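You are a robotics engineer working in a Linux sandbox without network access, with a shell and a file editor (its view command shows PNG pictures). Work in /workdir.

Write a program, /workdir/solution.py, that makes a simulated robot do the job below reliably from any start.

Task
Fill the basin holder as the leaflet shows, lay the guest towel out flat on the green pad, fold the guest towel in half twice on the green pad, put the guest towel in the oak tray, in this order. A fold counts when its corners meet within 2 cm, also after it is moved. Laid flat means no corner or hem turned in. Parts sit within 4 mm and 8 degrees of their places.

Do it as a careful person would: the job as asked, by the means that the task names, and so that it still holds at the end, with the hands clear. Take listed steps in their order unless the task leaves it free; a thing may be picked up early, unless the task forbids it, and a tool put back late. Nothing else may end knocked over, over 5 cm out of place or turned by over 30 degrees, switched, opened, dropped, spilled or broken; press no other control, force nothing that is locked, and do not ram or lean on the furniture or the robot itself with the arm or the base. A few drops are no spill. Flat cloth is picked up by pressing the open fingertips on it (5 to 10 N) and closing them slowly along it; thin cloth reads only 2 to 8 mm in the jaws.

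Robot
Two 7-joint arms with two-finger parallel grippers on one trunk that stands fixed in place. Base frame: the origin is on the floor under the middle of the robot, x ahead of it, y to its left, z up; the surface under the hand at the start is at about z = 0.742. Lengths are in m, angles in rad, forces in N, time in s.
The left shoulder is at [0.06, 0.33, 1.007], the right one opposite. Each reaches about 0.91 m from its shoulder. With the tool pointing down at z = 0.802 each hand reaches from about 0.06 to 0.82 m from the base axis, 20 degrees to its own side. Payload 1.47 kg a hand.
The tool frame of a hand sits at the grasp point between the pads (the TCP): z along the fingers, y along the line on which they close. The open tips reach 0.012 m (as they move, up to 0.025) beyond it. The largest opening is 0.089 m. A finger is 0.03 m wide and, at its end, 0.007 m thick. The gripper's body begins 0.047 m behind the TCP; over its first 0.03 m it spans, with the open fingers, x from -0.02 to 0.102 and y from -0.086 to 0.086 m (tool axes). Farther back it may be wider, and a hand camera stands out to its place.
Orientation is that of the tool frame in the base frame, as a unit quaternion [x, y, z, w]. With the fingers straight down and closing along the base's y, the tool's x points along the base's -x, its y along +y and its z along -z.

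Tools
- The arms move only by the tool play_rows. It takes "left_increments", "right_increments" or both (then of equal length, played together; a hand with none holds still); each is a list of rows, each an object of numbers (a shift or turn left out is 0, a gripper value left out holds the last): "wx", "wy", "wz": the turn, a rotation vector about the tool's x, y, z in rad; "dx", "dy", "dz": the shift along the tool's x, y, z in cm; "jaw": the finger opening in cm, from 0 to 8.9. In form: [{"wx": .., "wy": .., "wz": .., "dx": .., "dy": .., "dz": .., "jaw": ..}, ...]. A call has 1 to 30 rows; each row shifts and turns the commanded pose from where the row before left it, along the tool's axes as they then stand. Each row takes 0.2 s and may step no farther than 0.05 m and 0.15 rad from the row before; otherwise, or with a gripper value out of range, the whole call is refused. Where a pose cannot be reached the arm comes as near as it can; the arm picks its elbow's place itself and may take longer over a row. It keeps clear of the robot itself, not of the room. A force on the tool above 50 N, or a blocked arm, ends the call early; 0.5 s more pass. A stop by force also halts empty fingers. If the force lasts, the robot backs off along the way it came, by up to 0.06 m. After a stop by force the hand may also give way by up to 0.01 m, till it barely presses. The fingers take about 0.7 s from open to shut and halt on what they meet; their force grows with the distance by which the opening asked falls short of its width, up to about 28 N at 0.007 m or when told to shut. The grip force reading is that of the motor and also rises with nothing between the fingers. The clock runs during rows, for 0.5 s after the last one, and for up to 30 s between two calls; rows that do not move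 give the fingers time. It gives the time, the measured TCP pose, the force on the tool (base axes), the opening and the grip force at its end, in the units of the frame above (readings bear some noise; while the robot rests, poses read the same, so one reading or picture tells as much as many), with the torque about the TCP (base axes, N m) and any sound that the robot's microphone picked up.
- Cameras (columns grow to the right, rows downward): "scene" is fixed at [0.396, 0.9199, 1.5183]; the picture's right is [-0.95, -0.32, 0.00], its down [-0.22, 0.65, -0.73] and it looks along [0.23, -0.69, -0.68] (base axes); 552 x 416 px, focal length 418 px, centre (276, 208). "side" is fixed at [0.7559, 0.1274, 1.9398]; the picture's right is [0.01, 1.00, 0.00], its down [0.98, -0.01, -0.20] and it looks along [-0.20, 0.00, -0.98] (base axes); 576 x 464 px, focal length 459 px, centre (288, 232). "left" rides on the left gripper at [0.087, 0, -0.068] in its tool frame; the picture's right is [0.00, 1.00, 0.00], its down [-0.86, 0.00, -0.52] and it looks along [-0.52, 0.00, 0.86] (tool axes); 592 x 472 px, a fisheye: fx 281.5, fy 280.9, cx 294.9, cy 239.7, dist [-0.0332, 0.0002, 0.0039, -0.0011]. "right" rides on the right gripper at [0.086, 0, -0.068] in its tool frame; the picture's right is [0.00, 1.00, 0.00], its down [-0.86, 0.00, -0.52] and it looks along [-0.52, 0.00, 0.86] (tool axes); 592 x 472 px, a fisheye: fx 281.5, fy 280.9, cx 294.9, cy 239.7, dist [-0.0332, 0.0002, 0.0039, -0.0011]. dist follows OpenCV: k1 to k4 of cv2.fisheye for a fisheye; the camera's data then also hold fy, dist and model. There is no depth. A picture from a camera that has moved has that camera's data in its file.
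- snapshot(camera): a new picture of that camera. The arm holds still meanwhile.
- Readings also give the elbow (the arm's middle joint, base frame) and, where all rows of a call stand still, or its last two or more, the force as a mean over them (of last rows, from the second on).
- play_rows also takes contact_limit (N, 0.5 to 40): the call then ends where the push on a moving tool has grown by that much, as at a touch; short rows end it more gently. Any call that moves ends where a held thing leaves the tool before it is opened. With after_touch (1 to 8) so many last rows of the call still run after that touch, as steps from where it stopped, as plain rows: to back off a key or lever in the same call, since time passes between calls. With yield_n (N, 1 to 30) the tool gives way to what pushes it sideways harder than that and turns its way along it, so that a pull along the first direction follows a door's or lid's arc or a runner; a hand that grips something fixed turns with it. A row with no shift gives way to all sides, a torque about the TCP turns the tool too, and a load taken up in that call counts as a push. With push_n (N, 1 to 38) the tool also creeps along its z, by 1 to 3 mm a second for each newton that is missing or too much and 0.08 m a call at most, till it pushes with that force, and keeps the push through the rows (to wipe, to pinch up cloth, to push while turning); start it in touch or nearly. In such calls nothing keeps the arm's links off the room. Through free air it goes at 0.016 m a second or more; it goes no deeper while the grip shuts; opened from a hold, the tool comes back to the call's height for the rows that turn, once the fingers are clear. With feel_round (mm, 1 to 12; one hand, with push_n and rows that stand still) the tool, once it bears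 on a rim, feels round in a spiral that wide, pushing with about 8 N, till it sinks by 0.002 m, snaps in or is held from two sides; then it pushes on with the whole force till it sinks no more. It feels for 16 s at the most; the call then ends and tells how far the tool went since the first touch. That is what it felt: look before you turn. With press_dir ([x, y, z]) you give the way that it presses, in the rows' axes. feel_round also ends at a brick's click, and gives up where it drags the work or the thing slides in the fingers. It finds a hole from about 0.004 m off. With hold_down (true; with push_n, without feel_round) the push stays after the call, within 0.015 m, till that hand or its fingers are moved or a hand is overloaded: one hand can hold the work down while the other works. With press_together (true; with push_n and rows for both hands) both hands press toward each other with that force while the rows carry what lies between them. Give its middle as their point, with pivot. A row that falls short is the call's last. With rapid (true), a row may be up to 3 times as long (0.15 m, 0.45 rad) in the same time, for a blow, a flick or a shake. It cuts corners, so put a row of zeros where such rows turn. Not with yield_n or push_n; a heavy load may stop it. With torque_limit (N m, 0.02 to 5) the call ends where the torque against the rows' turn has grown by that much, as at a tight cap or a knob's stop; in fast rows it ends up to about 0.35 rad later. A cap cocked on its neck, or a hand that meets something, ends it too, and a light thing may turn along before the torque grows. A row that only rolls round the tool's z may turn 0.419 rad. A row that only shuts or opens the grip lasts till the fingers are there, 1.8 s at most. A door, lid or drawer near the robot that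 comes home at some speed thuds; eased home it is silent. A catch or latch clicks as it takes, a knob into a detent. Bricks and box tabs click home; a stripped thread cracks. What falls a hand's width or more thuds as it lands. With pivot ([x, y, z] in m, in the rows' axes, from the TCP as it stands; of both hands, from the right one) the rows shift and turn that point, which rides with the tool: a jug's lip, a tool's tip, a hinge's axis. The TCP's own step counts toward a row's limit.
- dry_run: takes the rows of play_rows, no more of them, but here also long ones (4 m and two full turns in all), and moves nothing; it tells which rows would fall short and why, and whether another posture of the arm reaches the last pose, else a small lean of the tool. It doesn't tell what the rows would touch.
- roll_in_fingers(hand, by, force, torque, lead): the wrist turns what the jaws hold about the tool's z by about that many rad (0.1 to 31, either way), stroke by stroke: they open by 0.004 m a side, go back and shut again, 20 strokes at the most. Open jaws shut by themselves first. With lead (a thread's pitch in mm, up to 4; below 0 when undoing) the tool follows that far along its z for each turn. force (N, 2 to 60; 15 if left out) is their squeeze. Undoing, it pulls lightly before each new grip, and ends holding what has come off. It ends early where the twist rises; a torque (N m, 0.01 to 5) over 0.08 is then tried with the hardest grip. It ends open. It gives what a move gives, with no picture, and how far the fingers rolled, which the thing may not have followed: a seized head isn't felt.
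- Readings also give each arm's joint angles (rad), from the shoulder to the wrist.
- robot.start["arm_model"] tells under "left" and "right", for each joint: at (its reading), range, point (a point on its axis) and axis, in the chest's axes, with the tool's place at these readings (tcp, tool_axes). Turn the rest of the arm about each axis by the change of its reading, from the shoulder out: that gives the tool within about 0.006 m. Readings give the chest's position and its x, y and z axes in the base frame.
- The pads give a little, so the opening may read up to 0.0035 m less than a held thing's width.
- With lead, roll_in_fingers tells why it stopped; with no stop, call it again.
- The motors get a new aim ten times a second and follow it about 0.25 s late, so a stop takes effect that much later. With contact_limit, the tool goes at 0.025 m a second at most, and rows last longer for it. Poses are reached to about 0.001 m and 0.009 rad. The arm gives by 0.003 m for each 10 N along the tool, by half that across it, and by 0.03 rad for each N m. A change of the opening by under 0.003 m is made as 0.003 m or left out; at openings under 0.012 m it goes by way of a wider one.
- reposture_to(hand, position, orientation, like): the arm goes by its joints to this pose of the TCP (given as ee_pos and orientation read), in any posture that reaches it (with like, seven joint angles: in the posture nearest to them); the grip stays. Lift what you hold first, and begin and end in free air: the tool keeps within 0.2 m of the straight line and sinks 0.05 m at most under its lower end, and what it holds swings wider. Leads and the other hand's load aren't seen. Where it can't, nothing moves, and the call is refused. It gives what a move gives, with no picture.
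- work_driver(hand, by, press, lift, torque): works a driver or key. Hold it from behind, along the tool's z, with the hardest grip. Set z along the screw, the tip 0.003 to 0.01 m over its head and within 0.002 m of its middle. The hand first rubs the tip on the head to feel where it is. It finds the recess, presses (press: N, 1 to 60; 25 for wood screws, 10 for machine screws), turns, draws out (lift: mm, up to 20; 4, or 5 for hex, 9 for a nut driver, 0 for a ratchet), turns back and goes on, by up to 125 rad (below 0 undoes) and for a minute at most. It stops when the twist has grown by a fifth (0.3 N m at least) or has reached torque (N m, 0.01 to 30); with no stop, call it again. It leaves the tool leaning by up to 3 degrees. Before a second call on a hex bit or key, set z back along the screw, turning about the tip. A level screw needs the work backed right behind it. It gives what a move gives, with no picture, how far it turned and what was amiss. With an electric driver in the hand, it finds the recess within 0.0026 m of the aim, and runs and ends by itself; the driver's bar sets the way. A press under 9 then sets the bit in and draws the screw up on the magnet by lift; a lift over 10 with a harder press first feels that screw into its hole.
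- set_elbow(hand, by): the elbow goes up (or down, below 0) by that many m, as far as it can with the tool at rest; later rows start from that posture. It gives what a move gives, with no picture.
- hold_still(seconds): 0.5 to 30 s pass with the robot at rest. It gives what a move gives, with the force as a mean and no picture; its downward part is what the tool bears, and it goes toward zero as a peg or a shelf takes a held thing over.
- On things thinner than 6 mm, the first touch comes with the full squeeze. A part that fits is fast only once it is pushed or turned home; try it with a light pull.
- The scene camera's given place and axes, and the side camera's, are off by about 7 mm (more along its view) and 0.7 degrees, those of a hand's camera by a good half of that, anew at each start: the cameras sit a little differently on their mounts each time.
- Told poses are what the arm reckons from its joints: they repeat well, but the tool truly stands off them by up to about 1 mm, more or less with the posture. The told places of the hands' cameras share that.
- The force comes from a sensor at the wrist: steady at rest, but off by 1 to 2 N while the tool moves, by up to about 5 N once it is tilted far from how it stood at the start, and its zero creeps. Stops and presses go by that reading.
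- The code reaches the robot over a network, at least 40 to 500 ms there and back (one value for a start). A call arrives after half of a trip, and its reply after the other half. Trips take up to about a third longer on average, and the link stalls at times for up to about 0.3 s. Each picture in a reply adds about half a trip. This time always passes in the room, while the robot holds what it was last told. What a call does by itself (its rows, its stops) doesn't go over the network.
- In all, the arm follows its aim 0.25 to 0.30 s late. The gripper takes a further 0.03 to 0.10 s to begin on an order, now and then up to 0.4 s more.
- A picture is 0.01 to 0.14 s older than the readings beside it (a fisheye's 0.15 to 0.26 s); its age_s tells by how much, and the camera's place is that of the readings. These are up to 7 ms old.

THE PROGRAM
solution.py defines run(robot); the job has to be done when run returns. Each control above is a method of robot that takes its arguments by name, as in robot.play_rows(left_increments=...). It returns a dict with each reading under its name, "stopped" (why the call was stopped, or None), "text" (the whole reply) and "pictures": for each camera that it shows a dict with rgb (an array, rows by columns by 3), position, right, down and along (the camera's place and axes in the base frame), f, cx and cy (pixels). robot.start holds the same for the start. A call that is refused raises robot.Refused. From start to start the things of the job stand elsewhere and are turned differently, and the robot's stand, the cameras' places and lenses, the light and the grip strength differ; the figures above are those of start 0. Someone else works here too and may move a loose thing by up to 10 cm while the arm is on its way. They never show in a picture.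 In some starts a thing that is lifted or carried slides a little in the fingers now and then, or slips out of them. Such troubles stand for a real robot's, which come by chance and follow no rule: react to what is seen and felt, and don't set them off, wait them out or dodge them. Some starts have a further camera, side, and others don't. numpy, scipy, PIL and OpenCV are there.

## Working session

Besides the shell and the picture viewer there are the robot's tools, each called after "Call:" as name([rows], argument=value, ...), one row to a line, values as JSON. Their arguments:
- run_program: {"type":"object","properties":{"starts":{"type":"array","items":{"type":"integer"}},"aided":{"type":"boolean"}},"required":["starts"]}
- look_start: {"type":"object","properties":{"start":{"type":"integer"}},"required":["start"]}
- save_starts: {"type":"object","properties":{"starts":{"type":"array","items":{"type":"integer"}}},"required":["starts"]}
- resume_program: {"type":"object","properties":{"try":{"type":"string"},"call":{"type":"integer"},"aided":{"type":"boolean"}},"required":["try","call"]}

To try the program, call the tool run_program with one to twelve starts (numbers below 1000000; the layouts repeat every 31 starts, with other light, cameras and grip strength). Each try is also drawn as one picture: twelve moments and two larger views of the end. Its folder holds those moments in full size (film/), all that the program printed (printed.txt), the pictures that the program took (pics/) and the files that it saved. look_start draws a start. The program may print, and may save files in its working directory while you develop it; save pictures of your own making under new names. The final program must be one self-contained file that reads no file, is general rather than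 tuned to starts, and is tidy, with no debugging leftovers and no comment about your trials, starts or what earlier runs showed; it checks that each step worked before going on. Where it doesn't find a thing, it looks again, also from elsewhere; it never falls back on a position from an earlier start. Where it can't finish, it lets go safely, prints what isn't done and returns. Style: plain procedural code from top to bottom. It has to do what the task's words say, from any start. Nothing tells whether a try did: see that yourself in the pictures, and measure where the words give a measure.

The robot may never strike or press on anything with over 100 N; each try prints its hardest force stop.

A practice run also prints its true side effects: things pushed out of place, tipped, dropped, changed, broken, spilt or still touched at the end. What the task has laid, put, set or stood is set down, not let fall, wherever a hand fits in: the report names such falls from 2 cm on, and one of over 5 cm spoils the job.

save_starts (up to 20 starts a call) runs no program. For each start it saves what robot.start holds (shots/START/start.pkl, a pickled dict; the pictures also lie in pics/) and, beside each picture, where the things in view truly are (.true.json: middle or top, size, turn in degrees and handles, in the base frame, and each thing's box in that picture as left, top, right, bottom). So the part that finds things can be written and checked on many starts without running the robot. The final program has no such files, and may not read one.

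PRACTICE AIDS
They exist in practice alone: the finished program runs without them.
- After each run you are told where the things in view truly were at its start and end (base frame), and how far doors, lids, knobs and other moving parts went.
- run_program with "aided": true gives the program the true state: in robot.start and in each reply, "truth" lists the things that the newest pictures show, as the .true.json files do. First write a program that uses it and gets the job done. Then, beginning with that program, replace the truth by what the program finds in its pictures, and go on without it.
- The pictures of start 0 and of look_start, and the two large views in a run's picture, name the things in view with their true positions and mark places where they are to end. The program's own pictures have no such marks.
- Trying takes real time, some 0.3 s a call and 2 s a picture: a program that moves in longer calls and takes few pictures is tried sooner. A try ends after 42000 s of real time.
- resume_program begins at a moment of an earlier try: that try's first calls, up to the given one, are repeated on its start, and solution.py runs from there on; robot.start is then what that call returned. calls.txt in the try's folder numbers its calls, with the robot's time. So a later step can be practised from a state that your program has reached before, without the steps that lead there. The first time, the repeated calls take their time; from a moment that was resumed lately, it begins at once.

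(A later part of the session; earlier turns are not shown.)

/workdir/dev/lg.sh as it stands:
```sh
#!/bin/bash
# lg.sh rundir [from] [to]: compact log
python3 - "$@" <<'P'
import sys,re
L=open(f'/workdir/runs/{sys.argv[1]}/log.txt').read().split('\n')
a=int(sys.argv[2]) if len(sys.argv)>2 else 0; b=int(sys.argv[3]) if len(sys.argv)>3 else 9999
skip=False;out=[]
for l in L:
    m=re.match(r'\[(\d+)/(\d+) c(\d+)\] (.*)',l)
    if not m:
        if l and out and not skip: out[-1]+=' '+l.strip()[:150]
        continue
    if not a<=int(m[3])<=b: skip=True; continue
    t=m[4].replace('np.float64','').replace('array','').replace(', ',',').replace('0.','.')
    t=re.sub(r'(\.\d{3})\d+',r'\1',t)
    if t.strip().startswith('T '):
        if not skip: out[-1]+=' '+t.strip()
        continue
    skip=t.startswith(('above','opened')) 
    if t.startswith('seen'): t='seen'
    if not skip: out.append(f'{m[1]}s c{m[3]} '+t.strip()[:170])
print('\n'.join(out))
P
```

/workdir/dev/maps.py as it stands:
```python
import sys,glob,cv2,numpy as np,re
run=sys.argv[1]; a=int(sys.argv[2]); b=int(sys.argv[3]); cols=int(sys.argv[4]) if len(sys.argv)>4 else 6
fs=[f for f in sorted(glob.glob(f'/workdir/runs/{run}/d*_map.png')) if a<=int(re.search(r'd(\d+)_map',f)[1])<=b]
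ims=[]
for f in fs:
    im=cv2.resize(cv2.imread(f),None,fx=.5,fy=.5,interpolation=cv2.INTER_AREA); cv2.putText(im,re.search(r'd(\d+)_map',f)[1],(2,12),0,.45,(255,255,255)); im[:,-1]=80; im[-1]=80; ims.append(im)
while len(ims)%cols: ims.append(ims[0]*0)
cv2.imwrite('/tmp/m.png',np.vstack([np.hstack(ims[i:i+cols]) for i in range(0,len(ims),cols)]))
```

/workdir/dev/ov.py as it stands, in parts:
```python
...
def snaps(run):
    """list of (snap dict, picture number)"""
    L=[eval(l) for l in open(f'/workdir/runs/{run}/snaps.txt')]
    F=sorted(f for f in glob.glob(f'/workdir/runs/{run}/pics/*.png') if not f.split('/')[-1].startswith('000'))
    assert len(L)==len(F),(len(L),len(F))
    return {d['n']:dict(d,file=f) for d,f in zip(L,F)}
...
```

View /tmp/m.png

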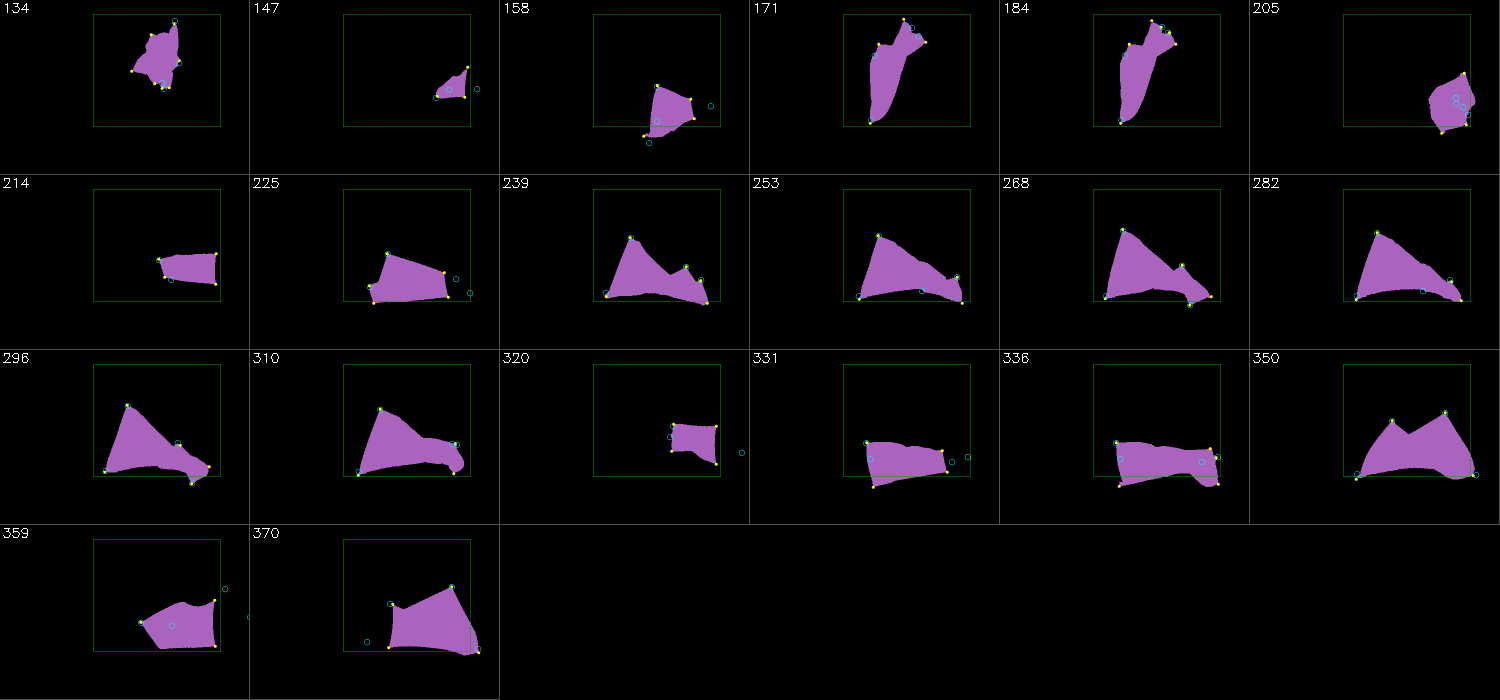

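```bash
cd /workdir; cat > dev/seq.py <<'E'
import sys,re,ast,glob,numpy as np
# compact story of lay_flat per start
for d in sorted(glob.glob(f'/workdir/runs/{sys.argv[1]}_start*')):
    L=open(d+'/log.txt').read().split('\n'); out=[]; on=False; op=0; last=''
    for i,l in enumerate(L):
        m=re.match(r'\[\d+/\d+ c(\d+)\] (.*)',l)
        if not m: continue
        c,t=m[1],m[2].strip()
        if t.startswith('T ['): op=float(re.search(r'\]\] ([\d.]+)',t)[1]); continue
        if t.startswith('spot'): on=True
        if t.startswith('== flat'): out.append(f'FLAT(c{c})\n   '); on=False; continue
        if t.startswith(('== tray','TROUBLE')) and not on and out: on=True; out.append('<'+t[3:7]+'>' if t[0]=='=' else '<TR>'); continue
        if not on: continue
        if t.startswith('long edge'): out.append(f"| {op:.2f} "+('S' if 'None' in t else 'E'+t.split()[2]+('f' if '(1,' in t else 'n')))
        elif t.startswith('shut'):
            T=np.array(ast.literal_eval(re.search(r'T (\[\[.*?\]\])',L[i+1])[1]))
            for h,p,o in re.findall(r'([lr])(\[[^\]]*\]) F\[[^\]]*\] o([\d.]+)',t):
                dd=np.sort(np.linalg.norm(T[:,:2]-np.array(ast.literal_eval(p))[:2],axis=1))
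                out.append(f'{h}{float(o):.0f}:{100*dd[0]:.0f},{100*dd[1]:.0f}')
        elif t.startswith('MISSED'): out.append('MISS')
        elif t.startswith('laid'): out.append('('+t.split()[1][2:4]+'/'+t.split()[3][2:4]+')')
        elif t.startswith('TROUBLE'): out.append('!'+re.sub(r'the towel |a move was cut short.*\): the ','',t[8:])[:10].replace(' ','_'))
    print(d[-2:],' '.join(out))
E
python3 dev/seq.py 024
```

```text
32 | 0.26 S r8:1,12 l5:0,10 (41/40) l5:2,24 (37/36) | 0.92 E0.87f r5:2,22 l4:3,24 (38/39) FLAT(c190)
    <TR> | 0.26 S r11:18,19 !is_not_in_ | 0.27 S r9:5,6 !is_not_in_ | 0.21 S r14:12,16 !is_not_in_ | 0.21 S r8:4,12 l7:0,12 (41/39) l5:2,15 (37/35) | 0.75 E0.93f r6:2,3 l4:2,24 (38/39) FLAT(c331)
    <tray> r4:11,11 | 0.21 S r10:3,6 l10:1,1 (36/40) !shows_no_s | 0.40 E0.62f r5:2,3 l7:1,1 (38/39) | 0.94 E0.71f r5:3,24 l6:3,22 (35/39) FLAT(c453)
    <TR> | 0.26 S r11:19,20 !is_not_in_ | 0.27 S r6:14,14 l13:2,5 !held_thing | 0.40 S r10:10,16 l7:0,9 (38/40) r5:2,15 (37/36) | 0.73 S r4:0,24 l4:0,12 (41/40) l5:2,22 (37/36) | 0.46 S r8:1,21 l4:0,9 (41/40) l5:2,18 (36/36) | 0.43 S r7:2,17 l5:0,12 (41/40) r5:2,22 (37/36) | 0.90 E0.95f r5:3,24 l5:2,21 (39/39) FLAT(c684)
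    <TR> | 0.27 S r10:19,20 !is_not_in_ | 0.25 S r16:1,1 !is_not_in_ | 0.29 S r33:7,10 l8:0,1 (41/40) !shows_no_s | 0.30 S r9:1,1 l6:6,8 (37/40) l5:0,12 (37/36) | 0.48 E0.45f r13:1,1 l5:2,22 (38/39) | 0.49 E0.53f r8:2,2 l6:1,19 (39/39) | 0.44 E0.43n l12:1,19 r8:2,3 (39/39) | 0.49 E0.71f r10:2,3 l14:2,21 (37/39) | 0.50 E0.66f r6:1,2 l5:2,21 (37/39) | 0.51 E0.62f r8:3,3 l9:0,20 (41/39) | 0.46 E0.53n l5:1,20 r5:2,10 (41/39) | 0.58 S r7:0,22 l12:3,13 (41/40) !shows_no_s
34 | 0.26 S r7:2,11 l6:0,15 (41/40) !shows_no_s | 0.52 S r14:4,21 l5:0,15 (43/42) l5:1,20 (34/38) | 0.93 E0.92f r5:2,24 l6:2,24 (40/39) FLAT(c196)
    <TR> | 0.27 S r10:19,19 !is_not_in_ | 0.27 S r10:11,13 !is_not_in_ | 0.21 S r8:8,9 l8:3,5 (32/40) !shows_no_s | 0.56 S r9:9,10 l5:0,8 (38/40) l6:1,14 (37/36) | 0.43 E0.34f r6:2,2 l4:3,14 (41/39) | 0.40 E0.44f r13:8,11 l5:2,11 (41/39) | 0.43 E0.46f r6:2,5 l6:3,16 (41/39) | 0.42 E0.6n l8:3,17 r4:2,3 (41/39) | 0.45 E0.42f r4:1,7 l8:3,19 (41/39) | 0.55 E0.34n l6:3,15 r5:2,24 (41/39) | 0.51 E0.41f r4:1,23 l6:2,19 (41/39) | 0.54 E0.37n l10:2,15 r13:1,24 (41/39)
36 | 0.26 S r9:1,12 l6:0,12 (41/40) l5:2,23 (37/36) | 0.83 E0.4f r9:3,22 l6:2,24 (32/39) | 0.83 E0.37f r7:2,24 l4:1,24 (34/39) | 0.81 E0.39f r7:5,19 l5:2,24 !slipped_ou | 0.49 E0.45f r6:1,12 l5:2,23 (37/39) FLAT(c231)
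    <tray> r6:7,9 | 0.29 S r6:6,12 l6:0,16 (40/40) l5:2,12 (37/36) | 0.78 E0.52n l7:2,24 r13:6,12 (41/39) | 0.84 E0.94f r12:5,15 l4:2,24 (41/39) | 0.79 E0.92f r5:2,6 l6:2,24 (40/39) FLAT(c375)
    <TR> | 0.26 S r10:19,20 !is_not_in_ r0:7,8 MISS r7:11,13 | 0.19 S r9:7,8 !is_not_in_ r11:6,6 | 0.18 S r9:5,8 l6:0,4 !held_thing | 0.27 S r44:3,5 MISS r12:6,7 !is_not_in_ r25:5,9 | 0.26 S r9:4,9 l6:0,7 (38/40) l5:2,12 (37/36) | 0.44 E0.37f r7:5,14 l7:3,20 (41/39) | 0.42 E0.43n l5:2,21 r7:8,15 (41/39) | 0.54 S r5:6,12 l8:0,0 (41/40) !shows_no_s | 0.36 E0.94f r0:3,4 l4:1,3 MISS !a_pinch_ca
39 | 0.27 S r6:0,11 l8:6,15 (41/40) !shows_no_s | 0.62 E0.87f r6:2,19 l9:1,4 (40/39) | 0.79 E0.89f r5:2,24 l3:2,4 (39/39) FLAT(c177)
    <tray> r6:11,12 | 0.21 S r8:0,5 l9:4,10 (36/40) !shows_no_s | 0.36 E0.4n l7:3,4 r6:3,8 (41/39) | 0.59 S r6:0,24 l9:1,14 (41/40) l7:2,15 (37/36) | 0.43 S r8:0,22 l6:1,17 (41/40) r5:0,23 (37/36) | 0.95 E0.93f r7:1,24 l5:2,23 (40/39) FLAT(c369)
    <tray>
40 | 0.26 S r5:3,11 l5:0,13 (41/40) l5:2,12 (34/36) | 0.95 E0.94f r5:2,24 l6:2,24 (40/39) FLAT(c190)
    <tray> r8:11,12 | 0.25 S r7:7,8 l7:0,9 (38/40) !shows_no_s | 0.52 E0.96f r5:2,3 l7:1,9 (40/39) | 0.62 E0.8f r5:2,23 l13:5,11 (41/39) | 0.59 E0.33n l6:6,16 r4:1,24 (41/39) | 0.55 E0.63f r5:2,24 l6:5,12 (41/39) | 0.56 S r8:1,23 l7:1,18 (41/40) l6:2,17 (37/36) | 0.98 E0.94f r6:2,24 l5:2,24 (40/39) FLAT(c388)
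    <tray>
44 | 0.27 S r7:0,12 l4:1,9 (41/40) l5:2,24 (36/36) | 0.92 E1.0f r5:2,15 l5:2,24 (41/39) FLAT(c194)
    <tray> r14:6,11 | 0.28 S r8:6,7 l8:6,14 (36/40) !shows_no_s | 0.46 E1.01f r0:2,8 l7:2,9 MISS !a_pinch_ca | 0.45 E0.82f r7:2,8 l8:2,9 (40/39) | 0.77 E0.98f r5:2,24 l7:2,8 (41/39) FLAT(c327)
    <tray>
51 | 0.23 S r50:5,13 MISS r9:3,11 l8:1,2 (32/40) l4:1,10 !slipped_ou | 0.35 S r23:1,5 !held_thing | 0.36 S r41:4,6 MISS r23:7,7 !is_not_in_ | 0.25 S r10:5,7 l4:0,6 (40/40) l4:2,12 (37/36) | 0.42 E0.4f r8:7,14 l5:2,20 (41/39) | 0.46 E0.5f r7:8,12 l4:2,21 (41/39) | 0.47 E0.85f r13:5,14 l4:2,23 (41/39) | 0.45 E0.46f r9:7,11 l4:2,22 (39/39) | 0.47 E0.63f r7:6,14 l6:2,23 (41/39) | 0.48 S r9:7,8 l7:5,7 (33/40) !shows_no_s | 0.45 E0.28f r7:3,5 l5:2,3 (41/39) | 0.61 S r4:1,23 l4:0,8 (41/40) r5:2,24 (37/36)
54 | 0.27 S r7:3,11 l5:0,10 (41/40) l4:1,21 (32/32) | 0.65 S r7:2,19 l9:1,12 (41/40) l4:1,22 (34/32) | 0.76 E0.61f r5:1,23 l7:0,14 (38/39) FLAT(c227)
    <TR> FLAT(c231)
    <TR> FLAT(c235)
    <TR> FLAT(c239)
    <TR> FLAT(c243)
    <TR>
57 | 0.27 S r5:0,12 l7:0,2 (38/40) l4:3,20 !arm_was_bl | 0.35 S r9:1,16 l8:0,17 (41/40) !shows_no_s | 0.52 E0.6f r4:2,23 l7:2,12 (39/39) | 0.88 E0.96f r7:3,24 l6:1,15 (38/39) FLAT(c235)
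    <TR> | 0.27 S r11:19,20 !is_not_in_ | 0.27 S r10:5,6 !is_not_in_ | 0.23 S r10:17,18 !is_not_in_ | 0.23 S r8:16,17 !is_not_in_ | 0.24 S r8:6,6 l8:0,13 (38/40) l5:2,24 (37/36) | 0.54 S r6:9,11 l5:0,15 (41/40) !shows_no_s | 0.50 E0.49f r6:9,12 l5:2,18 (41/39) | 0.50 E0.33n l3:0,22 r6:6,8 (40/39) | 0.70 S r8:7,13 l5:0,4 (41/40) l6:2,24 (34/32) | 0.53 S r7:9,10 l5:0,4 (41/40) l11:3,19 (36/36) | 0.38 E0.36n l6:2,19 r10:7,13 (41/39) | 0.40 E0.37n l5:2,18 r6:5,14 (41/39)
61 | 0.28 S r6:1,11 l5:0,13 (41/40) l5:2,17 (37/36) | 0.93 E0.94f r6:2,23 l4:2,24 (39/39) FLAT(c216)
    <tray> r8:14,17 | 0.25 S r11:6,6 l9:1,8 (34/40) l5:2,15 (33/36) | 0.37 S r8:6,15 l4:0,8 (41/40) l6:3,16 (37/36) | 0.42 E0.31n l4:2,19 r8:4,16 (41/39) | 0.45 S r8:6,14 l7:0,4 (41/40) r4:3,7 (37/36) | 0.89 E1.0f r5:2,24 l5:2,17 (40/39) FLAT(c416)
    <tray>
74 | 0.27 S r6:2,11 l5:0,11 (41/40) l5:2,23 (37/36) | 0.92 E0.94f r6:2,23 l5:2,24 (41/39) FLAT(c205)
    <tray> r8:11,12 | 0.26 S r0:0,7 MISS r8:3,6 !is_not_in_ r7:10,11 | 0.25 S r7:1,4 l6:0,11 (41/40) l5:2,22 (37/36) | 1.00 E1.0f r6:2,24 l6:2,24 (40/39) FLAT(c356)
    <tray>
86 | 0.27 S r6:0,12 l5:0,11 (41/40) l5:1,21 (34/32) | 0.73 E0.52f r6:2,18 l14:3,21 (35/39) FLAT(c254)
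    <tray> r7:13,13 | 0.25 S r12:2,8 l7:0,3 (35/40) l5:2,11 (35/36) | 0.33 E0.41f r6:1,7 l6:1,6 (41/39) | 0.54 E0.27n l5:1,21 r3:1,22 (41/39) | 0.49 E0.6f r5:2,20 l6:2,24 (41/39) | 0.54 E0.27n l5:2,18 r6:2,24 (41/39) | 0.47 E0.72f r5:1,18 l5:2,24 (41/39) | 0.53 S r5:1,18 l5:0,15 (41/40) l5:2,21 (37/36) | 0.46 S r5:0,23 l8:1,9 (41/40) r5:2,23 (37/36) | 0.90 E0.96f r5:2,24 l6:2,22 (41/39) FLAT(c511)
    <tray>
```

```bash
cd /workdir; python3 - <<'E'
import sys,re,ast,glob,numpy as np
R=[]
for d in sorted(glob.glob('/workdir/runs/024_start*')):
    L=[re.sub(r'^\[\d+/\d+ c(\d+)\] ',r'\1 ',l) for l in open(d+'/log.txt').read().split('\n')]
    pad=None
    for i,l in enumerate(L):
        if ' calibrated ' in l: pad=np.array(ast.literal_eval(re.search(r'(\[.*?\])',l)[1])[:2])/1000
        if ' spot ' in l: spot=pad+np.array([float(x) for x in re.search(r'\[(.*?)\]',l)[1].split()])
        if re.match(r'\d+ shut r',l) and ' tip ' in ' '.join(L[i-3:i]) and ' l[' not in l:
            p=np.array(ast.literal_eval(re.search(r'r(\[.*?\])',l)[1])); o=float(re.search(r' o([\d.]+)',l)[1])
            T=np.array(ast.literal_eval(re.search(r'T (\[\[.*?\]\])',L[i+1])[1])); dd=np.sort(np.linalg.norm(T[:,:2]-p[:2],axis=1))
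            j=i+2
            if 'MISSED' in L[j] or 'seen' not in L[j]: continue
            T2=np.array(ast.literal_eval(re.search(r'T (\[\[.*?\]\])',L[j+1])[1]))
            hand=np.array([spot[0]-.03,spot[1]-.37,.92-.024])
            near=np.sort(np.linalg.norm(T2-hand,axis=1))
            m=re.search(r'tip \[(.*?)\] ([\d.]+)',L[j+2]); tail=float(m[1].split()[1])-spot[1] if m else -9
            R.append((round(tail,3),d[-2:],l.split()[0],o,np.round(100*dd[:2]).tolist(),np.round(100*near[:2]).tolist(),m and m[2], np.round(np.sort(T2[:,1])[2:]-spot[1],2).tolist()))
for r in sorted(R): print(*r)
E
```

```text
-9 32 237 10.8 [18.0, 19.0] [14.0, 15.0] None [-0.28, -0.27]
-9 32 253 9.1 [5.0, 6.0] [10.0, 12.0] None [-0.34, -0.33]
-9 32 269 13.9 [12.0, 16.0] [15.0, 17.0] None [-0.3, -0.26]
-9 32 499 10.8 [19.0, 20.0] [14.0, 15.0] None [-0.27, -0.27]
-9 32 731 10.1 [19.0, 20.0] [14.0, 15.0] None [-0.28, -0.26]
-9 32 747 15.6 [1.0, 1.0] [2.0, 3.0] None [-0.38, -0.37]
-9 34 243 10.4 [19.0, 19.0] [19.0, 20.0] None [-0.24, -0.24]
-9 34 259 10.0 [11.0, 13.0] [15.0, 17.0] None [-0.25, -0.25]
-9 36 421 10.1 [19.0, 20.0] [17.0, 18.0] None [-0.26, -0.26]
-9 36 455 8.6 [7.0, 8.0] [11.0, 12.0] None [-0.25, -0.22]
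-9 36 509 11.7 [6.0, 7.0] [5.0, 14.0] None [-0.38, -0.36]
-9 57 281 10.8 [19.0, 20.0] [15.0, 15.0] None [-0.28, -0.27]
-9 57 297 9.9 [5.0, 6.0] [8.0, 10.0] None [-0.37, -0.36]
-9 57 314 9.9 [17.0, 18.0] [16.0, 17.0] None [-0.32, -0.32]
-9 57 330 8.0 [16.0, 17.0] [21.0, 21.0] None [-0.2, -0.2]
-9 74 283 8.0 [3.0, 6.0] [3.0, 14.0] None [-0.28, -0.25]
-0.148 36 484 8.6 [5.0, 8.0] [16.0, 17.0] 1.62 [-0.17, -0.15]
-0.14 61 287 11.2 [6.0, 6.0] [7.0, 14.0] 0.93 [-0.17, -0.13]
-0.12 34 275 8.3 [8.0, 9.0] [14.0, 14.0] 1.66 [-0.17, -0.15]
-0.116 51 142 8.8 [3.0, 11.0] [13.0, 18.0] 1.12 [-0.17, -0.11]
-0.104 32 515 6.0 [14.0, 14.0] [17.0, 22.0] 1.54 [-0.18, -0.11]
-0.093 86 327 12.2 [2.0, 8.0] [9.0, 13.0] 1.64 [-0.09, -0.09]
-0.067 34 300 9.2 [9.0, 10.0] [10.0, 10.0] 1.51 [-0.07, -0.05]
-0.061 32 535 10.3 [10.0, 16.0] [10.0, 26.0] 1.6 [-0.15, -0.06]
-0.06 57 346 8.0 [6.0, 6.0] [10.0, 12.0] 1.54 [-0.06, -0.04]
-0.054 51 314 9.2 [7.0, 8.0] [9.0, 9.0] 1.56 [-0.06, -0.05]
-0.038 39 250 8.1 [0.0, 5.0] [2.0, 7.0] 1.83 [-0.07, -0.02]
-0.027 32 403 10.3 [3.0, 6.0] [7.0, 15.0] 0.99 [-0.05, -0.02]
-0.027 44 269 8.4 [6.0, 7.0] [9.0, 10.0] 1.58 [-0.03, -0.01]
-0.017 32 788 8.9 [1.0, 1.0] [1.0, 3.0] 1.53 [-0.1, -0.02]
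-0.017 36 538 8.6 [4.0, 9.0] [8.0, 11.0] 1.53 [-0.04, -0.02]
-0.008 57 380 6.4 [9.0, 11.0] [9.0, 11.0] 1.53 [-0.02, -0.01]
-0.005 74 312 6.9 [1.0, 4.0] [3.0, 18.0] 1.6 [-0.09, -0.01]
-0.002 51 209 10.0 [5.0, 7.0] [8.0, 13.0] 1.51 [-0.05, -0.0]
0.003 57 468 7.1 [9.0, 10.0] [9.0, 16.0] 1.67 [-0.01, 0.0]
0.009 40 262 6.8 [7.0, 8.0] [8.0, 13.0] 1.99 [-0.05, 0.01]
0.013 57 433 8.4 [7.0, 13.0] [9.0, 13.0] 1.65 [-0.01, 0.01]
0.018 61 322 8.0 [6.0, 15.0] [6.0, 16.0] 1.61 [-0.0, 0.02]
0.019 32 285 7.7 [4.0, 12.0] [4.0, 14.0] 1.59 [-0.1, 0.02]
0.021 61 370 7.6 [6.0, 14.0] [6.0, 17.0] 1.57 [0.0, 0.02]
0.022 36 302 6.2 [6.0, 12.0] [6.0, 15.0] 1.63 [-0.03, 0.02]
0.027 32 604 7.9 [1.0, 21.0] [2.0, 15.0] 1.46 [-0.11, 0.03]
0.031 57 153 5.2 [0.0, 12.0] [1.0, 22.0] 2.08 [-0.01, 0.01]
0.034 57 184 8.8 [1.0, 16.0] [2.0, 20.0] 1.49 [-0.07, 0.03]
0.037 39 323 7.8 [0.0, 22.0] [1.0, 19.0] 1.28 [-0.08, 0.03]
0.039 32 922 7.2 [0.0, 22.0] [2.0, 23.0] 1.09 [-0.06, 0.04]
0.039 39 125 5.6 [0.0, 11.0] [0.0, 22.0] 1.63 [-0.02, 0.02]
0.044 32 639 7.2 [2.0, 17.0] [4.0, 16.0] 1.44 [-0.08, 0.04]
0.046 54 146 6.8 [3.0, 11.0] [3.0, 22.0] 1.55 [-0.1, 0.05]
0.056 36 143 8.6 [1.0, 12.0] [2.0, 23.0] 1.55 [-0.09, 0.05]
0.057 44 150 7.2 [0.0, 12.0] [1.0, 18.0] 1.63 [-0.08, 0.06]
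0.061 36 600 4.7 [6.0, 12.0] [8.0, 19.0] 1.55 [0.03, 0.06]
0.061 39 289 5.9 [0.0, 24.0] [0.0, 22.0] 0.62 [-0.05, 0.06]
0.061 40 145 4.9 [3.0, 11.0] [4.0, 25.0] 1.56 [-0.11, 0.06]
0.062 34 126 7.1 [2.0, 11.0] [4.0, 24.0] 1.53 [-0.1, 0.06]
0.062 54 181 6.8 [2.0, 19.0] [2.0, 20.0] 0.94 [-0.09, 0.07]
0.064 61 170 6.5 [1.0, 11.0] [1.0, 24.0] 1.65 [-0.02, 0.06]
0.066 86 465 4.6 [0.0, 23.0] [1.0, 18.0] 1.52 [-0.08, 0.06]
0.068 32 145 7.7 [1.0, 12.0] [1.0, 18.0] 1.53 [-0.03, 0.07]
0.07 51 354 4.5 [1.0, 23.0] [1.0, 22.0] 1.55 [-0.05, 0.07]
0.072 40 343 8.5 [1.0, 23.0] [3.0, 20.0] 1.51 [-0.02, 0.07]
0.072 74 159 6.4 [2.0, 11.0] [3.0, 21.0] 1.52 [-0.09, 0.07]
0.076 34 151 13.6 [4.0, 21.0] [4.0, 19.0] 1.61 [-0.11, 0.07]
0.085 32 569 4.3 [0.0, 24.0] [0.0, 23.0] 1.26 [-0.08, 0.08]
0.085 86 208 5.7 [0.0, 12.0] [1.0, 19.0] 1.55 [-0.07, 0.08]
0.091 86 431 4.9 [1.0, 18.0] [3.0, 22.0] 1.27 [-0.1, 0.09]
```

```bash
cd /workdir; python3 - <<'E'
import ast,glob,numpy as np
for d in sorted(glob.glob('/workdir/runs/024_start*')):
    last={}
    for l in open(d+'/snaps.txt'):
        s=eval(l,{'np':np,'array':np.array})
        for t in s['truth']:
            if t['name'] in('oak tray',) or (t['name']=='basin holder' and s['n']>165):
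                c=np.array(t['centre']); k=t['name']
                if k in last and (np.linalg.norm(c-last[k][1])>.003 or abs(t['yaw']-last[k][2])>1.5): print(d[-2:],k,last[k][0],'->',s['n'],np.round(c-last[k][1],3),t['yaw']-last[k][2])
                last[k]=(s['n'],c,t['yaw'])
E
```

```text
32 oak tray 281 -> 290 [-0.002  0.004  0.   ] -1.0
32 oak tray 743 -> 752 [-0.013 -0.099  0.094] 1.0
32 oak tray 752 -> 758 [-0.047  0.164 -0.074] -2.0
32 oak tray 759 -> 768 [-0.022 -0.031 -0.002] -20.0
32 oak tray 768 -> 779 [ 0.012  0.017 -0.017] -5.0
32 oak tray 804 -> 818 [-0.015 -0.024  0.   ] 12.0
32 oak tray 875 -> 889 [ 0.    -0.003  0.   ] 0.0
32 oak tray 890 -> 903 [-0.002 -0.003  0.   ] 2.0
34 oak tray 147 -> 156 [ 0.055 -0.084  0.07 ] 1.0
34 oak tray 156 -> 167 [-0.021  0.092 -0.069] 8.0
36 oak tray 523 -> 533 [-0.052  0.032  0.001] 15.0
36 oak tray 582 -> 595 [ 0.033 -0.002  0.   ] -1.0
44 oak tray 290 -> 298 [-0.021  0.003  0.   ] 1.0
86 basin holder 183 -> 192 [0.001 0.044 0.   ] -9.0
```

```bash
cd /workdir; f(){ dev/lg.sh $1 $2 $3 | sed -E 's/F\[[^]]*\] //g; s/\.([0-9]{2})[0-9]/.\1/g' | cut -c1-170; echo; }; f 024_start32 743 752; f 024_start34 126 156; f 024_start36 523 533; f 024_start36 582 595; f 024_start44 285 298; python3 dev/maps.py 024_start34 120 170 6
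```

```text
1451s c743 seen T [[.57,-.27,.76],[.60,-.27,.77],[.57,-.27,.77],[.57,-.31,.76]] .25 .80
1451s c743 long edge .25 None
1454s c744 tip [ .57  -.33] 1.85 None [-.00  .03 ]
1454s c744 tip [ .57  -.33] 1.85 [ .57  -.28  .78] [. .]
1466s c747 shut r[.57,-.28,.77] o15.6 T [[.56,-.28,.74],[.58,-.28,.78],[.57,-.28,.79],[.55,-.29,.81]] .25 .81
1480s c752 seen T [[.56,-.37,.87],[.59,-.38,.92],[.58,-.38,.92],[.56,-.38,.95]] .14 .95
1480s c752 TROUBLE the towel is not in view

244s c126 shut r[.68,-.02,.77] o7.1 T [[.48,-.06,.74],[.58,-.07,.74],[.69,-.04,.75],[.51,-.04,.80]] .25 .80
257s c131 seen T [[.60,.10,.74],[.50,-.05,.74],[.49,-.33,.91],[.44,-.15,.74]] .44 .91
257s c131 tip [.60 .10] 1.53 [.61  .08 .77] [ .00 -.03 ]
268s c134 shut l[.61,.05,.76] o6.5 T [[.61,.05,.74],[.50,-.05,.74],[.49,-.33,.91],[.44,-.15,.74]] .42 .91
274s c137 taut l[.74,.21,1.03] o4.1 r[.74,-.19,1.02] o3.2 T [[.75,.21,1.01],[.73,.10,.82],[.72,-.21,1.01],[.67,-.10,.77]] .33 1.02
278s c138 laid .41 of .40 l[.43,.21,.80] o4.1 r[.43,-.19,.80] o3.2 T [[.43,.21,.78],[.61,.10,.74],[.41,-.21,.80],[.62,-.10,.74]] .49 .80
285s c142 seen T [[.41,.24,.74],[.61,.10,.74],[.41,-.21,.80],[.62,-.10,.74]] .51 .80
285s c142 TROUBLE the towel shows no side corner
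293s c147 seen T [[.41,.24,.74],[.61,.10,.74],[.41,-.24,.76],[.62,-.10,.74]] .52 .77
293s c147 long edge .25 None
297s c148 tip [ .42 -.23] 1.32 None [.00 .02]
297s c148 tip [ .42 -.23] 1.32 [ .44 -.22   .78] [. .]
313s c151 shut r[.44,-.22,.77] o13.6 T [[.41,.23,.74],[.61,.10,.74],[.41,-.23,.76],[.62,-.10,.74]] .51 .77
328s c156 seen T [[.53,.12,.74],[.61,-.06,.75],[.49,-.31,.90],[.49,-.20,.74]] .37 .90
328s c156 tip [.53 .12] 1.61 [.54 .09 .77] [ .00 -.02]

1056s c523 track oak tray [. . .] .74
1071s c526 shut r[.50,-.22,.78] o25.4 T [[.50,-.30,.74],[.50,-.17,.76],[.59,-.19,.75],[.53,-.30,.76]] .34 .79

1191s c582 seen T [[.64,.13,.74],[.44,.22,.75],[.39,-.05,.74],[.41,-.12,.75]] .42 .77
1191s c582 long edge .43 (-1,[([.42,.19 ]),([ .42,-.20])])
1200s c585 shut l[.45,.20,.76] o4.7 r[.46,-.19,.77] o6.6 T [[.64,.13,.74],[.45,.22,.75],[.39,-.05,.74],[.42,-.13,.77]] .39 .79
1205s c588 taut l[.34,.22,1.03] o4.7 r[.34,-.18,1.03] o6.2 T [[.34,.15,.80],[.34,.23,1.01],[.29,-.15,.90],[.29,-.14,1.03]] .19 1.04
1208s c589 laid .41 of .39 l[.65,.22,.78] o4.7 r[.66,-.17,.8] o7.4 T [[.45,.16,.74],[.65,.23,.76],[.53,-.15,.74],[.60,-.14,.81]] .5 .81

543s c285 seen T [[.52,.24,.74],[.40,.25,.74],[.53,-.11,.74],[.49,-.17,.75]] .41 .80
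543s c285 TROUBLE the towel shows no side corner
550s c290 seen T [[.52,.24,.74],[.40,.25,.74],[.53,-.12,.74],[.49,-.18,.75]] .46 .77
550s c290 long edge 1.01 (1,[([ .49,-.16]),([.52,.22])])
557s c293 shut r[.45,-.16,.76] o.0 l[.48,.22,.77] o7.2 T [[.49,.24,.74],[.40,.25,.74],[.53,-.12,.74],[.47,-.17,.74]] .43 .77
558s c294 MISSED ['right','left']
558s c294 TROUBLE a pinch caught no cloth
```

View /tmp/m.png

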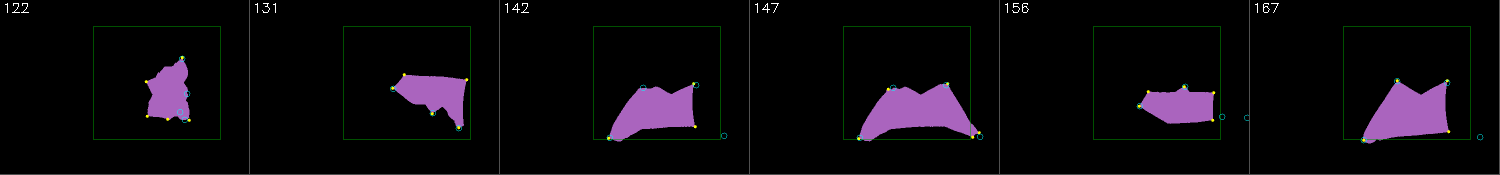

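```bash
cd /workdir; python3 - <<'E'
import json,glob
for s in (23,5):
    T={}
    for f in glob.glob(f'shots/{s}/pics/*.true.json'):
        d=json.load(open(f)); d=d if isinstance(d,list) else d.get('things',d)
        for t in d: T[t['name']]=t
    print(s,list(T))
    for n,t in T.items():
        if 'leaf' in n or 'card' in n or 'stand' in n: print({k:v for k,v in t.items() if k!='box'})
E
sed -n 1,380p dev/p3_holder.py
```

```text
23 ['basin holder', 'toothbrush tube', 'tooth beaker', 'mouthwash bottle', 'hand cream bottle', 'wrapped soap', 'guest towel', 'green pad', 'towel tray', 'oak tray']
5 ['basin holder', 'toothbrush tube', 'tooth beaker', 'mouthwash bottle', 'hand cream bottle', 'wrapped soap', 'guest towel', 'green pad', 'towel tray', 'oak tray']
# ---------------------------------------------------------------- planning grips

OVER_ALL = TABLE_Z + 0.122  # above every part, in the holder or not
OVER_HOLDER = TABLE_Z + 0.047
WIDE = 0.088


def hand_points(width):
    """Points on the hand's outside in the tool frame, at this opening."""
    tip, half = tip_reach(width), width / 2
    fingers = [(x, side * (half + y), tip - back) for x in (-0.016, 0, 0.016) for side in (1, -1)
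               for y, back in ((0, 0), (0.008, 0), (0, 0.02), (0.014, 0.02), (0.026, 0.04), (0.041, 0.058))]
    body = [(x, y, -0.047) for x in np.linspace(-0.02, 0.102, 8)
            for y in np.linspace(-1, 1, 9) * (half + 0.041 if x < 0.03 else 0.05)]
    wrist = [(*(0.048 * heading(angle)), z) for angle in np.arange(12) * np.pi / 6 for z in (-0.08, -0.12, -0.16, -0.2, -0.25)]
    return np.array(fingers + body + wrist)


def clearance(points, *but):
    """How far these points keep from all things but those named."""
    return min([gap_to(name, frame, points).min() for name, frame in known["frames"].items() if name not in but] + [1.0])


def best_pose(names, point, yaws, pitch, width, depth, facing=None):
    """The cheapest pose at this pitch that has the point so deep between the pads, and its cost; None if there is none.

    It keeps clear of all but the things named. Poses with the camera turned away from the place facing cost more."""
    best, least = None, np.inf
    for yaw in yaws:
        axes = tool(yaw, pitch)
        tcp = point - depth * axes[:, 2]
        roll = abs(roll_of("left", tcp, axes))
        if roll < 2.85 and in_reach("left", tcp, axes) and in_reach("left", tcp + 0.125 * UP, axes):
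            points = placed((tcp, axes), hand_points(width))
            room = clearance(points, *names)
            cost = 0.03 * roll + 40 * max(0, 0.012 - room) + 0.5 * abs(pitch)
            cost += 0 if facing is None else max(0, heading(yaw) @ (point - facing)[:2])
            if room > 0.002 and points[:, 2].min() > level_at(point) and cost < least:
                best, least = (tcp, axes), cost
    return best, least


def grip_yaws(name, frame, narrow):
    """The turns of the hand in which it can hold a standing part."""
    if "rings" in THINGS[name]:
        return np.arange(24) * np.pi / 12
    return bearing(frame[1][:, 0]) + narrow * np.pi / 2 + np.array([0, np.pi])


def grip_ways(name, goal, narrow):
    """The ways to bring a part into the frame goal: the hand's turns and its pitch at first, and the same at last."""
    frame, pitches = known["frames"][name], np.r_[0, np.arange(-0.3, 1.2, 0.1)]
    if not lies(frame):
        return [(grip_yaws(name, frame, narrow), pitch, grip_yaws(name, goal, narrow), pitch) for pitch in pitches]
    top = bearing(frame[1][:, 2])
    if lies(goal):
        return [([top + turn], pitch, [bearing(goal[1][:, 2]) + turn], pitch) for pitch in pitches for turn in (0, np.pi)]
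    return [([top + turn], pitch, grip_yaws(name, goal, narrow), pitch + np.pi / 2 - turn)
            for turn, pitch in ((0, -0.35), (0, -0.5), (np.pi, 0.8), (np.pi, 0.95))]


def plan_move(name, goal, tips=False, narrow=False):
    """The poses for taking a part and for leaving it in the frame goal, and its width; or None.

    With tips it is held by its top between the fingertips; with narrow, by its narrow way."""
    thing, frame = THINGS[name], known["frames"][name]
    thickness, width, length = thing["size"]
    width = thickness if narrow else width
    height, depth = (length - 0.009, 0.016) if tips else (thing["grip"], 0.01)
    if lies(frame):
        height = length / 2 if lies(goal) else min(height, length - 0.014)
    best, least = None, np.inf
    for yaws, pitch, last_yaws, last_pitch in grip_ways(name, goal, narrow):
        deep = max(depth, lies(frame) * (0.025 + (0.016 * abs(np.sin(pitch)) + 0.001 - thickness / 2) / np.cos(pitch)))
        take, cost = best_pose([name], placed(frame, height * UP), yaws, pitch, width + 0.02, deep)
        if cost < least and deep < 0.03:
            leave, more = best_pose([name], placed(goal, height * UP), last_yaws, last_pitch, width + 0.012, deep,
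                                    known["frames"][HOLDER][0])
            if cost + more < least and inverse("left", *leave) is not None:
                best, least = (take, leave, width), cost + more
    return best


def seat_of(name):
    holder = known["frames"][HOLDER]
    return placed(holder, [THINGS[name]["socket"], 0, SOCKET_FLOOR]), holder[1]


def free_places(name, reach=0.52):
    """Bare places near the holder and at about this reach, the best first."""
    room = ndimage.distance_transform_edt(known["bare"]) * CELL
    for other, frame in known["frames"].items():
        if other != name:
            room = np.minimum(room, gap_to(other, frame, on_z(CELLS, TABLE_Z + 0.01)))
    step = np.abs((np.abs(pad_local(CELLS)) - PAD_HALF).max(-1))
    merit = np.minimum(room, 0.08) - 0.1 * np.abs(np.linalg.norm(CELLS - shoulder("left")[:2], axis=-1) - reach)
    merit -= 0.03 * np.linalg.norm(CELLS - known["frames"][HOLDER][0][:2], axis=-1) + (step < 0.04) + (room < 0.04)
    places = []
    while len(places) < 12 and (not places or merit.max() > -0.5):
        places.append(CELLS[np.unravel_index(merit.argmax(), merit.shape)])
        merit[np.linalg.norm(CELLS - places[-1], axis=-1) < 0.05] = -9
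    return places


# ---------------------------------------------------------------- finding the holder and the parts

def hover(point, axes, extra=0.0):
    """The pose straight over this one with the whole hand above all parts."""
    return point + UP * max(0.0, OVER_ALL + extra - placed((point, axes), hand_points(0.05))[:, 2].min()), axes


def rise(hands):
    """Lift empty hands above all parts and bring their elbows up."""
    sunk = [hand for hand in hands if abs(known["reply"][hand + "_joint angles"][2]) > 0.7]
    tops = {hand: hover(*known["aim"][hand], 0.05 * (hand in sunk)) for hand in hands}
    low = {hand: [top] for hand, top in tops.items() if top[0][2] > aimed(hand)[2] + 0.003}
    if low:
        move(low, speed=0.12)
    for hand in sunk:
        if inverse(hand, *known["aim"][hand]) is not None:
            reposture(hand, *known["aim"][hand])


def side_views(turn=0):
    """Look over the table's left side from three places, other ones at each turn."""
    views = []
    for x, y, yaw, lean in ((0.62, 0.24, 0.0, 0.45), (0.53, 0.47, 0.0, 0.45), (0.45, 0.38, -1.2, 0.2)):
        rise(["left"])
        point = np.array([x, y, 1.06]) + 0.05 * at(heading(2.0 * turn) * (turn > 0), 0)
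        go({"left": [(point, tool(yaw + 0.5 * np.sin(2.0 * turn), lean))]}, jaw=WIDE, rest=2)
        views.append(look("left"))
    return views


def close_view(point, axes):
    """Look at a point from just above all parts, with the fingers wide open."""
    rise(["left"])
    go({"left": [hover(point - 0.08 * axes[:, 2], axes)]}, jaw=WIDE, rest=3)
    return look("left")


def holder_view():
    """Look at the holder across its length, so that no part in it hides another."""
    middle, axes = known["frames"][HOLDER]
    return close_view(*leaning("left", at(middle, OVER_ALL - 0.02), easy_yaw("left", middle, bearing(axes[:, 1]))))


def note(name, frame):
    """Keep a thing's frame. With the holder's go those of the parts in it, and the place where it belongs."""
    if name == HOLDER:
        frame = at(frame[0], np.clip(frame[0][2], TABLE_Z, PAD_Z)), frame[1]
        if HOLDER not in known["frames"] or np.linalg.norm(frame[0] - known["frames"][HOLDER][0]) > 0.025:
            known["home"] = frame
    known["frames"][name] = frame
    known["frames"].update({part: seat_of(part) for part in known["seated"]})


def track(name, views, reach=0.2):
    """Bring a thing's frame up to date, seeking it within reach if it has moved. Gives how far it was off, or None."""
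    old = known["frames"][name]
    frame, match = fit(name, views, old, on_table(name, old), (0.003, 0.002, 0.001))
    dbg("track", name, frame[0] - old[0], round(match, 2))  #DBG
    if match < (0.72 if name == HOLDER else 0.6):
        other = locate(name, views, cells_near(old[0], reach), max(0.72, match + 0.15))
        if other is None and match < 0.55:
            return None
        frame = other or frame
    note(name, frame)
    marks = np.diag(THINGS[name]["size"]) / 2
    return np.linalg.norm(placed(frame, marks) - placed(old, marks), axis=1).max()


def is_seated(name, views):
    """Whether the views show this part standing at the bottom of its socket."""
    seat = seat_of(name)
    frame, match = fit(name, views, seat, 0.001 * np.eye(6)[:2], (0.003, 0.002, 0.001))
    dbg("seated?", name, frame[0] - seat[0], round(match, 2), round(float(shows_tint(name, views, frame)), 2))  #DBG
    return match > 0.75 - 0.3 * shows_tint(name, views, frame) and np.linalg.norm(frame[0] - seat[0]) < 0.005


def take_stock(views=()):
    """Find the holder and the parts, looking again from elsewhere for those that are missed."""
    cells, views = cells_near(pad_point(0.03, 0.36), 0.43), list(views)
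    for turn in range(3):
        views += side_views(turn) if turn or not views else []
        map_table(views)
        if HOLDER not in known["frames"] or track(HOLDER, views, 0.4) is None:
            holder = locate(HOLDER, views, cells)
            if holder is None:
                continue
            note(HOLDER, holder)
        known["seated"] = [name for name in PARTS if is_seated(name, views)]
        for name in PARTS:
            known["frames"].pop(name, None)
            frame = seat_of(name) if name in known["seated"] else locate(name, views, cells)
            if name in known["seated"] or frame and gap_to(HOLDER, known["frames"][HOLDER], frame[0] + 0.01 * UP) > -0.005:
                note(name, frame)
        dbg_truth("stock")  #DBG
        if all(name in known["frames"] for name in PARTS):
            return
    if HOLDER not in known["frames"]:
        raise Trouble("the holder was not found")


# ---------------------------------------------------------------- filling the holder

def take_part(name, goal, **way):
    """Look at a part from close by and grip it. Gives the tool axes for leaving it in the frame goal."""
    for _ in range(4):
        plan = plan_move(name, goal, **way)
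        if plan is None:
            raise Trouble("there is no way to grip the %s" % name)
        (point, axes), leave, width = plan
        dbg("plan", name, [(p[0], round(bearing(p[1][:, 0]), 2), round(np.arcsin(p[1][2, 0]), 2)) for p in plan[:2]])  #DBG
        before, view = known["frames"][name], close_view(point, axes)
        off = track(name, [view])
        if off is None:
            raise Trouble("the %s is no longer where it was" % name)
        if off < 0.006:
            break
    else:
        raise Trouble("the %s does not stay in its place" % name)
    frame = known["frames"][name]
    point, axes = placed(frame, within(before, point)), frame[1] @ before[1].T @ axes
    go({"left": [hover(point, axes)]}, jaw=min(WIDE, width + 0.02), speed=0.12, rest=1)
    go({"left": [at(point, min(aimed("left")[2], point[2] + 0.04))]}, speed=0.1)
    if not move({"left": [point]}, contact_limit=6.0) and aimed("left")[2] > point[2] + 0.004:
        raise Trouble("the fingers met something on their way to the %s" % name)
    set_jaws(["left"], 0.0)
    if not -0.005 - 0.01 * ("label" in THINGS[name] and "rings" in THINGS[name]) < opening("left") - width < 0.004:
        raise Trouble("the fingers missed the %s" % name)
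    known["held"] = dict(name=name, width=opening("left") + 0.001, offset=within(pose("left"), frame[0]) * [1, 0, 1],
                         turn=axes.T @ frame[1], leave=leave[1])
    del known["frames"][name]
    look("left"); dbg_truth("gripped %.4f" % opening("left"), name)  #DBG
    return leave[1]


def still_held():
    return "held" in known and opening("left") > 0.6 * known["held"]["width"]


def pose_for(foot, axes):
    """The hand's pose with these axes that has the held part's foot at this point."""
    return foot - axes @ known["held"]["offset"], axes


def carry_over(xy, axes):
    """Lift the held part no higher than the things on its way ask for, and bring its foot over this place."""
    name, (point, now) = known["held"]["name"], known["aim"]["left"]
    if lies(held_frame()):
        go({"left": [at(point, OVER_ALL + 0.09)]}, speed=0.1)
        go({"left": [pose_for(at(xy, OVER_ALL + 0.03), axes)]}, speed=0.15, rest=3)
        return
    start = held_frame((point, now))[0]
    end = pose_for(at(xy, start[2]), axes)
    turn = roll_of("left", *end) + outward("left", end[0]) - roll_of("left", point, now) - outward("left", point)
    radius, height = THINGS[name]["size"][1] / 2, THINGS[name]["size"][2]
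    outside = np.concatenate([ring(radius, z, np.arange(12) * np.pi / 6)[0] for z in (0, height / 2, height)])
    for z in (OVER_HOLDER, TABLE_Z + 0.065, TABLE_Z + 0.1, OVER_ALL):
        way = [pose_for(at(start[:2] + share * (xy - start[:2]), z), spin(share * turn * UP) @ now)
               for share in np.linspace(0, 1, 25)]
        rooms = [clearance(np.r_[placed(stop, hand_points(known["held"]["width"])), placed(held_frame(stop), outside)])
                 for stop in way]
        if min(rooms) > max(0.006, min(0.013, 0.9 * rooms[0], 0.9 * rooms[-1])):
            break
    dbg("carry at", round(z - TABLE_Z, 3), round(min(rooms), 3))  #DBG
    go({"left": [at(point, way[0][0][2])]}, speed=0.07)
    go({"left": way[6:-1:6] + [pose_for(at(xy, z), axes)]}, speed=0.15, ease=True, rest=3)
    if not still_held():
        raise Trouble("the %s slipped out of the fingers" % name)


def lower_till_touch(z, limit):
    """Lower the held part till it bears on something, its foot no farther than to z. Tells whether it does."""
    move({"left": [aimed("left", (z - held_frame()[0][2]) * UP)]}, speed=0.02, contact_limit=limit)
    return "changed by as much" in (known["reply"]["stopped"] or "")


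def open_and_rise():
    """Let go of the part that stands in place, and lift the hand off it."""
    set_jaws(["left"], min(WIDE, known.pop("held")["width"] + 0.012))
    go({"left": [aimed("left", 0.025 * UP)]}, speed=0.06)
    rise(["left"])


def set_down(foot, axes):
    """Leave the held part on a free place."""
    carry_over(foot[:2], axes)
    go({"left": [pose_for(foot + 0.03 * UP, axes)]}, speed=0.1)
    lower_till_touch(foot[2] - 0.012, 3.0)
    open_and_rise()


def aim_at_socket(name, axes):
    """Bring the held part's foot just over its socket by sight. The tool axes are given in the holder's frame."""
    for _ in range(4):
        off = track(HOLDER, [look("left")])
        dbg_truth("aim", HOLDER)  #DBG
        if off is None:
            raise Trouble("the holder is no longer where it was")
        seat, holder_axes = seat_of(name)
        if off > 0.008:
            carry_over(seat[:2], holder_axes @ axes)
            continue
        z = held_frame()[0][2]
        go({"left": [pose_for(at(seat, level), holder_axes @ axes) for level in (z, OVER_HOLDER)]}, speed=0.08, rest=3)
        if z < TABLE_Z + 0.07:
            return
    raise Trouble("the holder does not stay in its place")


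def insert(name, axes):
    """Carry the held part over its socket, and push it home."""
    carry_over(seat_of(name)[0][:2], axes)
    axes = known["frames"][HOLDER][1].T @ axes
    for twist in (0.0, 0.035, -0.035):
        aim_at_socket(name, spin(twist * UP) @ axes)
        floor = seat_of(name)[0][2]
        lower_till_touch(floor - 0.008, 6.0)
        look("left"); dbg_truth("pushed %.4f" % (held_frame()[0][2] - floor), name)  #DBG
        if held_frame()[0][2] > floor + 0.011 and still_held():
            play({"left": [{"dz": 0.0}] * 10}, push_n=8.0, feel_round=4.0, press_dir=(-pose("left")[1][2]).tolist())
            known["aim"]["left"] = pose("left")
            dbg_truth("felt %.4f" % (held_frame()[0][2] - floor), name)  #DBG
        if floor + 0.002 < held_frame()[0][2] < floor + 0.017 and still_held():
            lower_till_touch(floor - 0.006, 8.0)
        if not still_held() or held_frame()[0][2] < floor + 0.015:
            open_and_rise()
            return
        go({"left": [aimed("left", 0.015 * UP)]}, speed=0.04, rest=3)
    raise Trouble("the %s does not go into its socket" % name)


def move_aside(name):
    """Bring a part to where it can be gripped for its socket: it lies, or it is hemmed in or far away."""
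    if lies(known["frames"][name]):
        moves = [(upright(xy, outward("left", xy)), {}) for xy in free_places(name, 0.62)]
        moves += [(fallen(name, xy, outward("left", xy) + turn), {}) for xy in free_places(name) for turn in (1.8, -1.8)]
    else:
        moves = [(upright(xy, outward("left", xy)), dict(tips=tips, narrow=narrow))
                 for tips in (False, True) for narrow in (False, True) for xy in free_places(name)]
    for goal, way in moves:
        if plan_move(name, goal, **way):
            set_down(goal[0], take_part(name, goal, **way))
            return
    raise Trouble("there is no way to grip the %s" % name)


def put_in_holder(name):
    """One try at bringing a part into its socket, or at least to where it can be gripped for that."""
    if name not in known["frames"]:
        raise Trouble("the %s was not found" % name)
    if lies(known["frames"][name]) or plan_move(name, seat_of(name)) is None:
        move_aside(name)
        take_stock()
        return
    insert(name, take_part(name, seat_of(name)))
    known["seated"].append(name)
    note(name, seat_of(name))
    views = [holder_view()]
    dbg_truth("released", name)  #DBG
    if track(HOLDER, views) is None or not is_seated(name, views):
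        raise Trouble("the %s is not seen in its socket" % name)


def free_the_hand():
    """After a mishap: set down what the left hand still holds, or else open it and lift it."""
    known["aim"]["left"] = pose("left")
    if still_held():
        held = known["held"]
        xy = free_places(held["name"])[0]
        axes = tool(outward("left", xy), np.arcsin(held["leave"][2, 0]))
        set_down(at(xy, level_at(xy) + lies((None, axes @ held["turn"])) * THINGS[held["name"]]["size"][0] / 2), axes)
    else:
        known.pop("held", None)
        set_jaws(["left"], min(WIDE, opening("left") + 0.012))
    rise(["left"])
```

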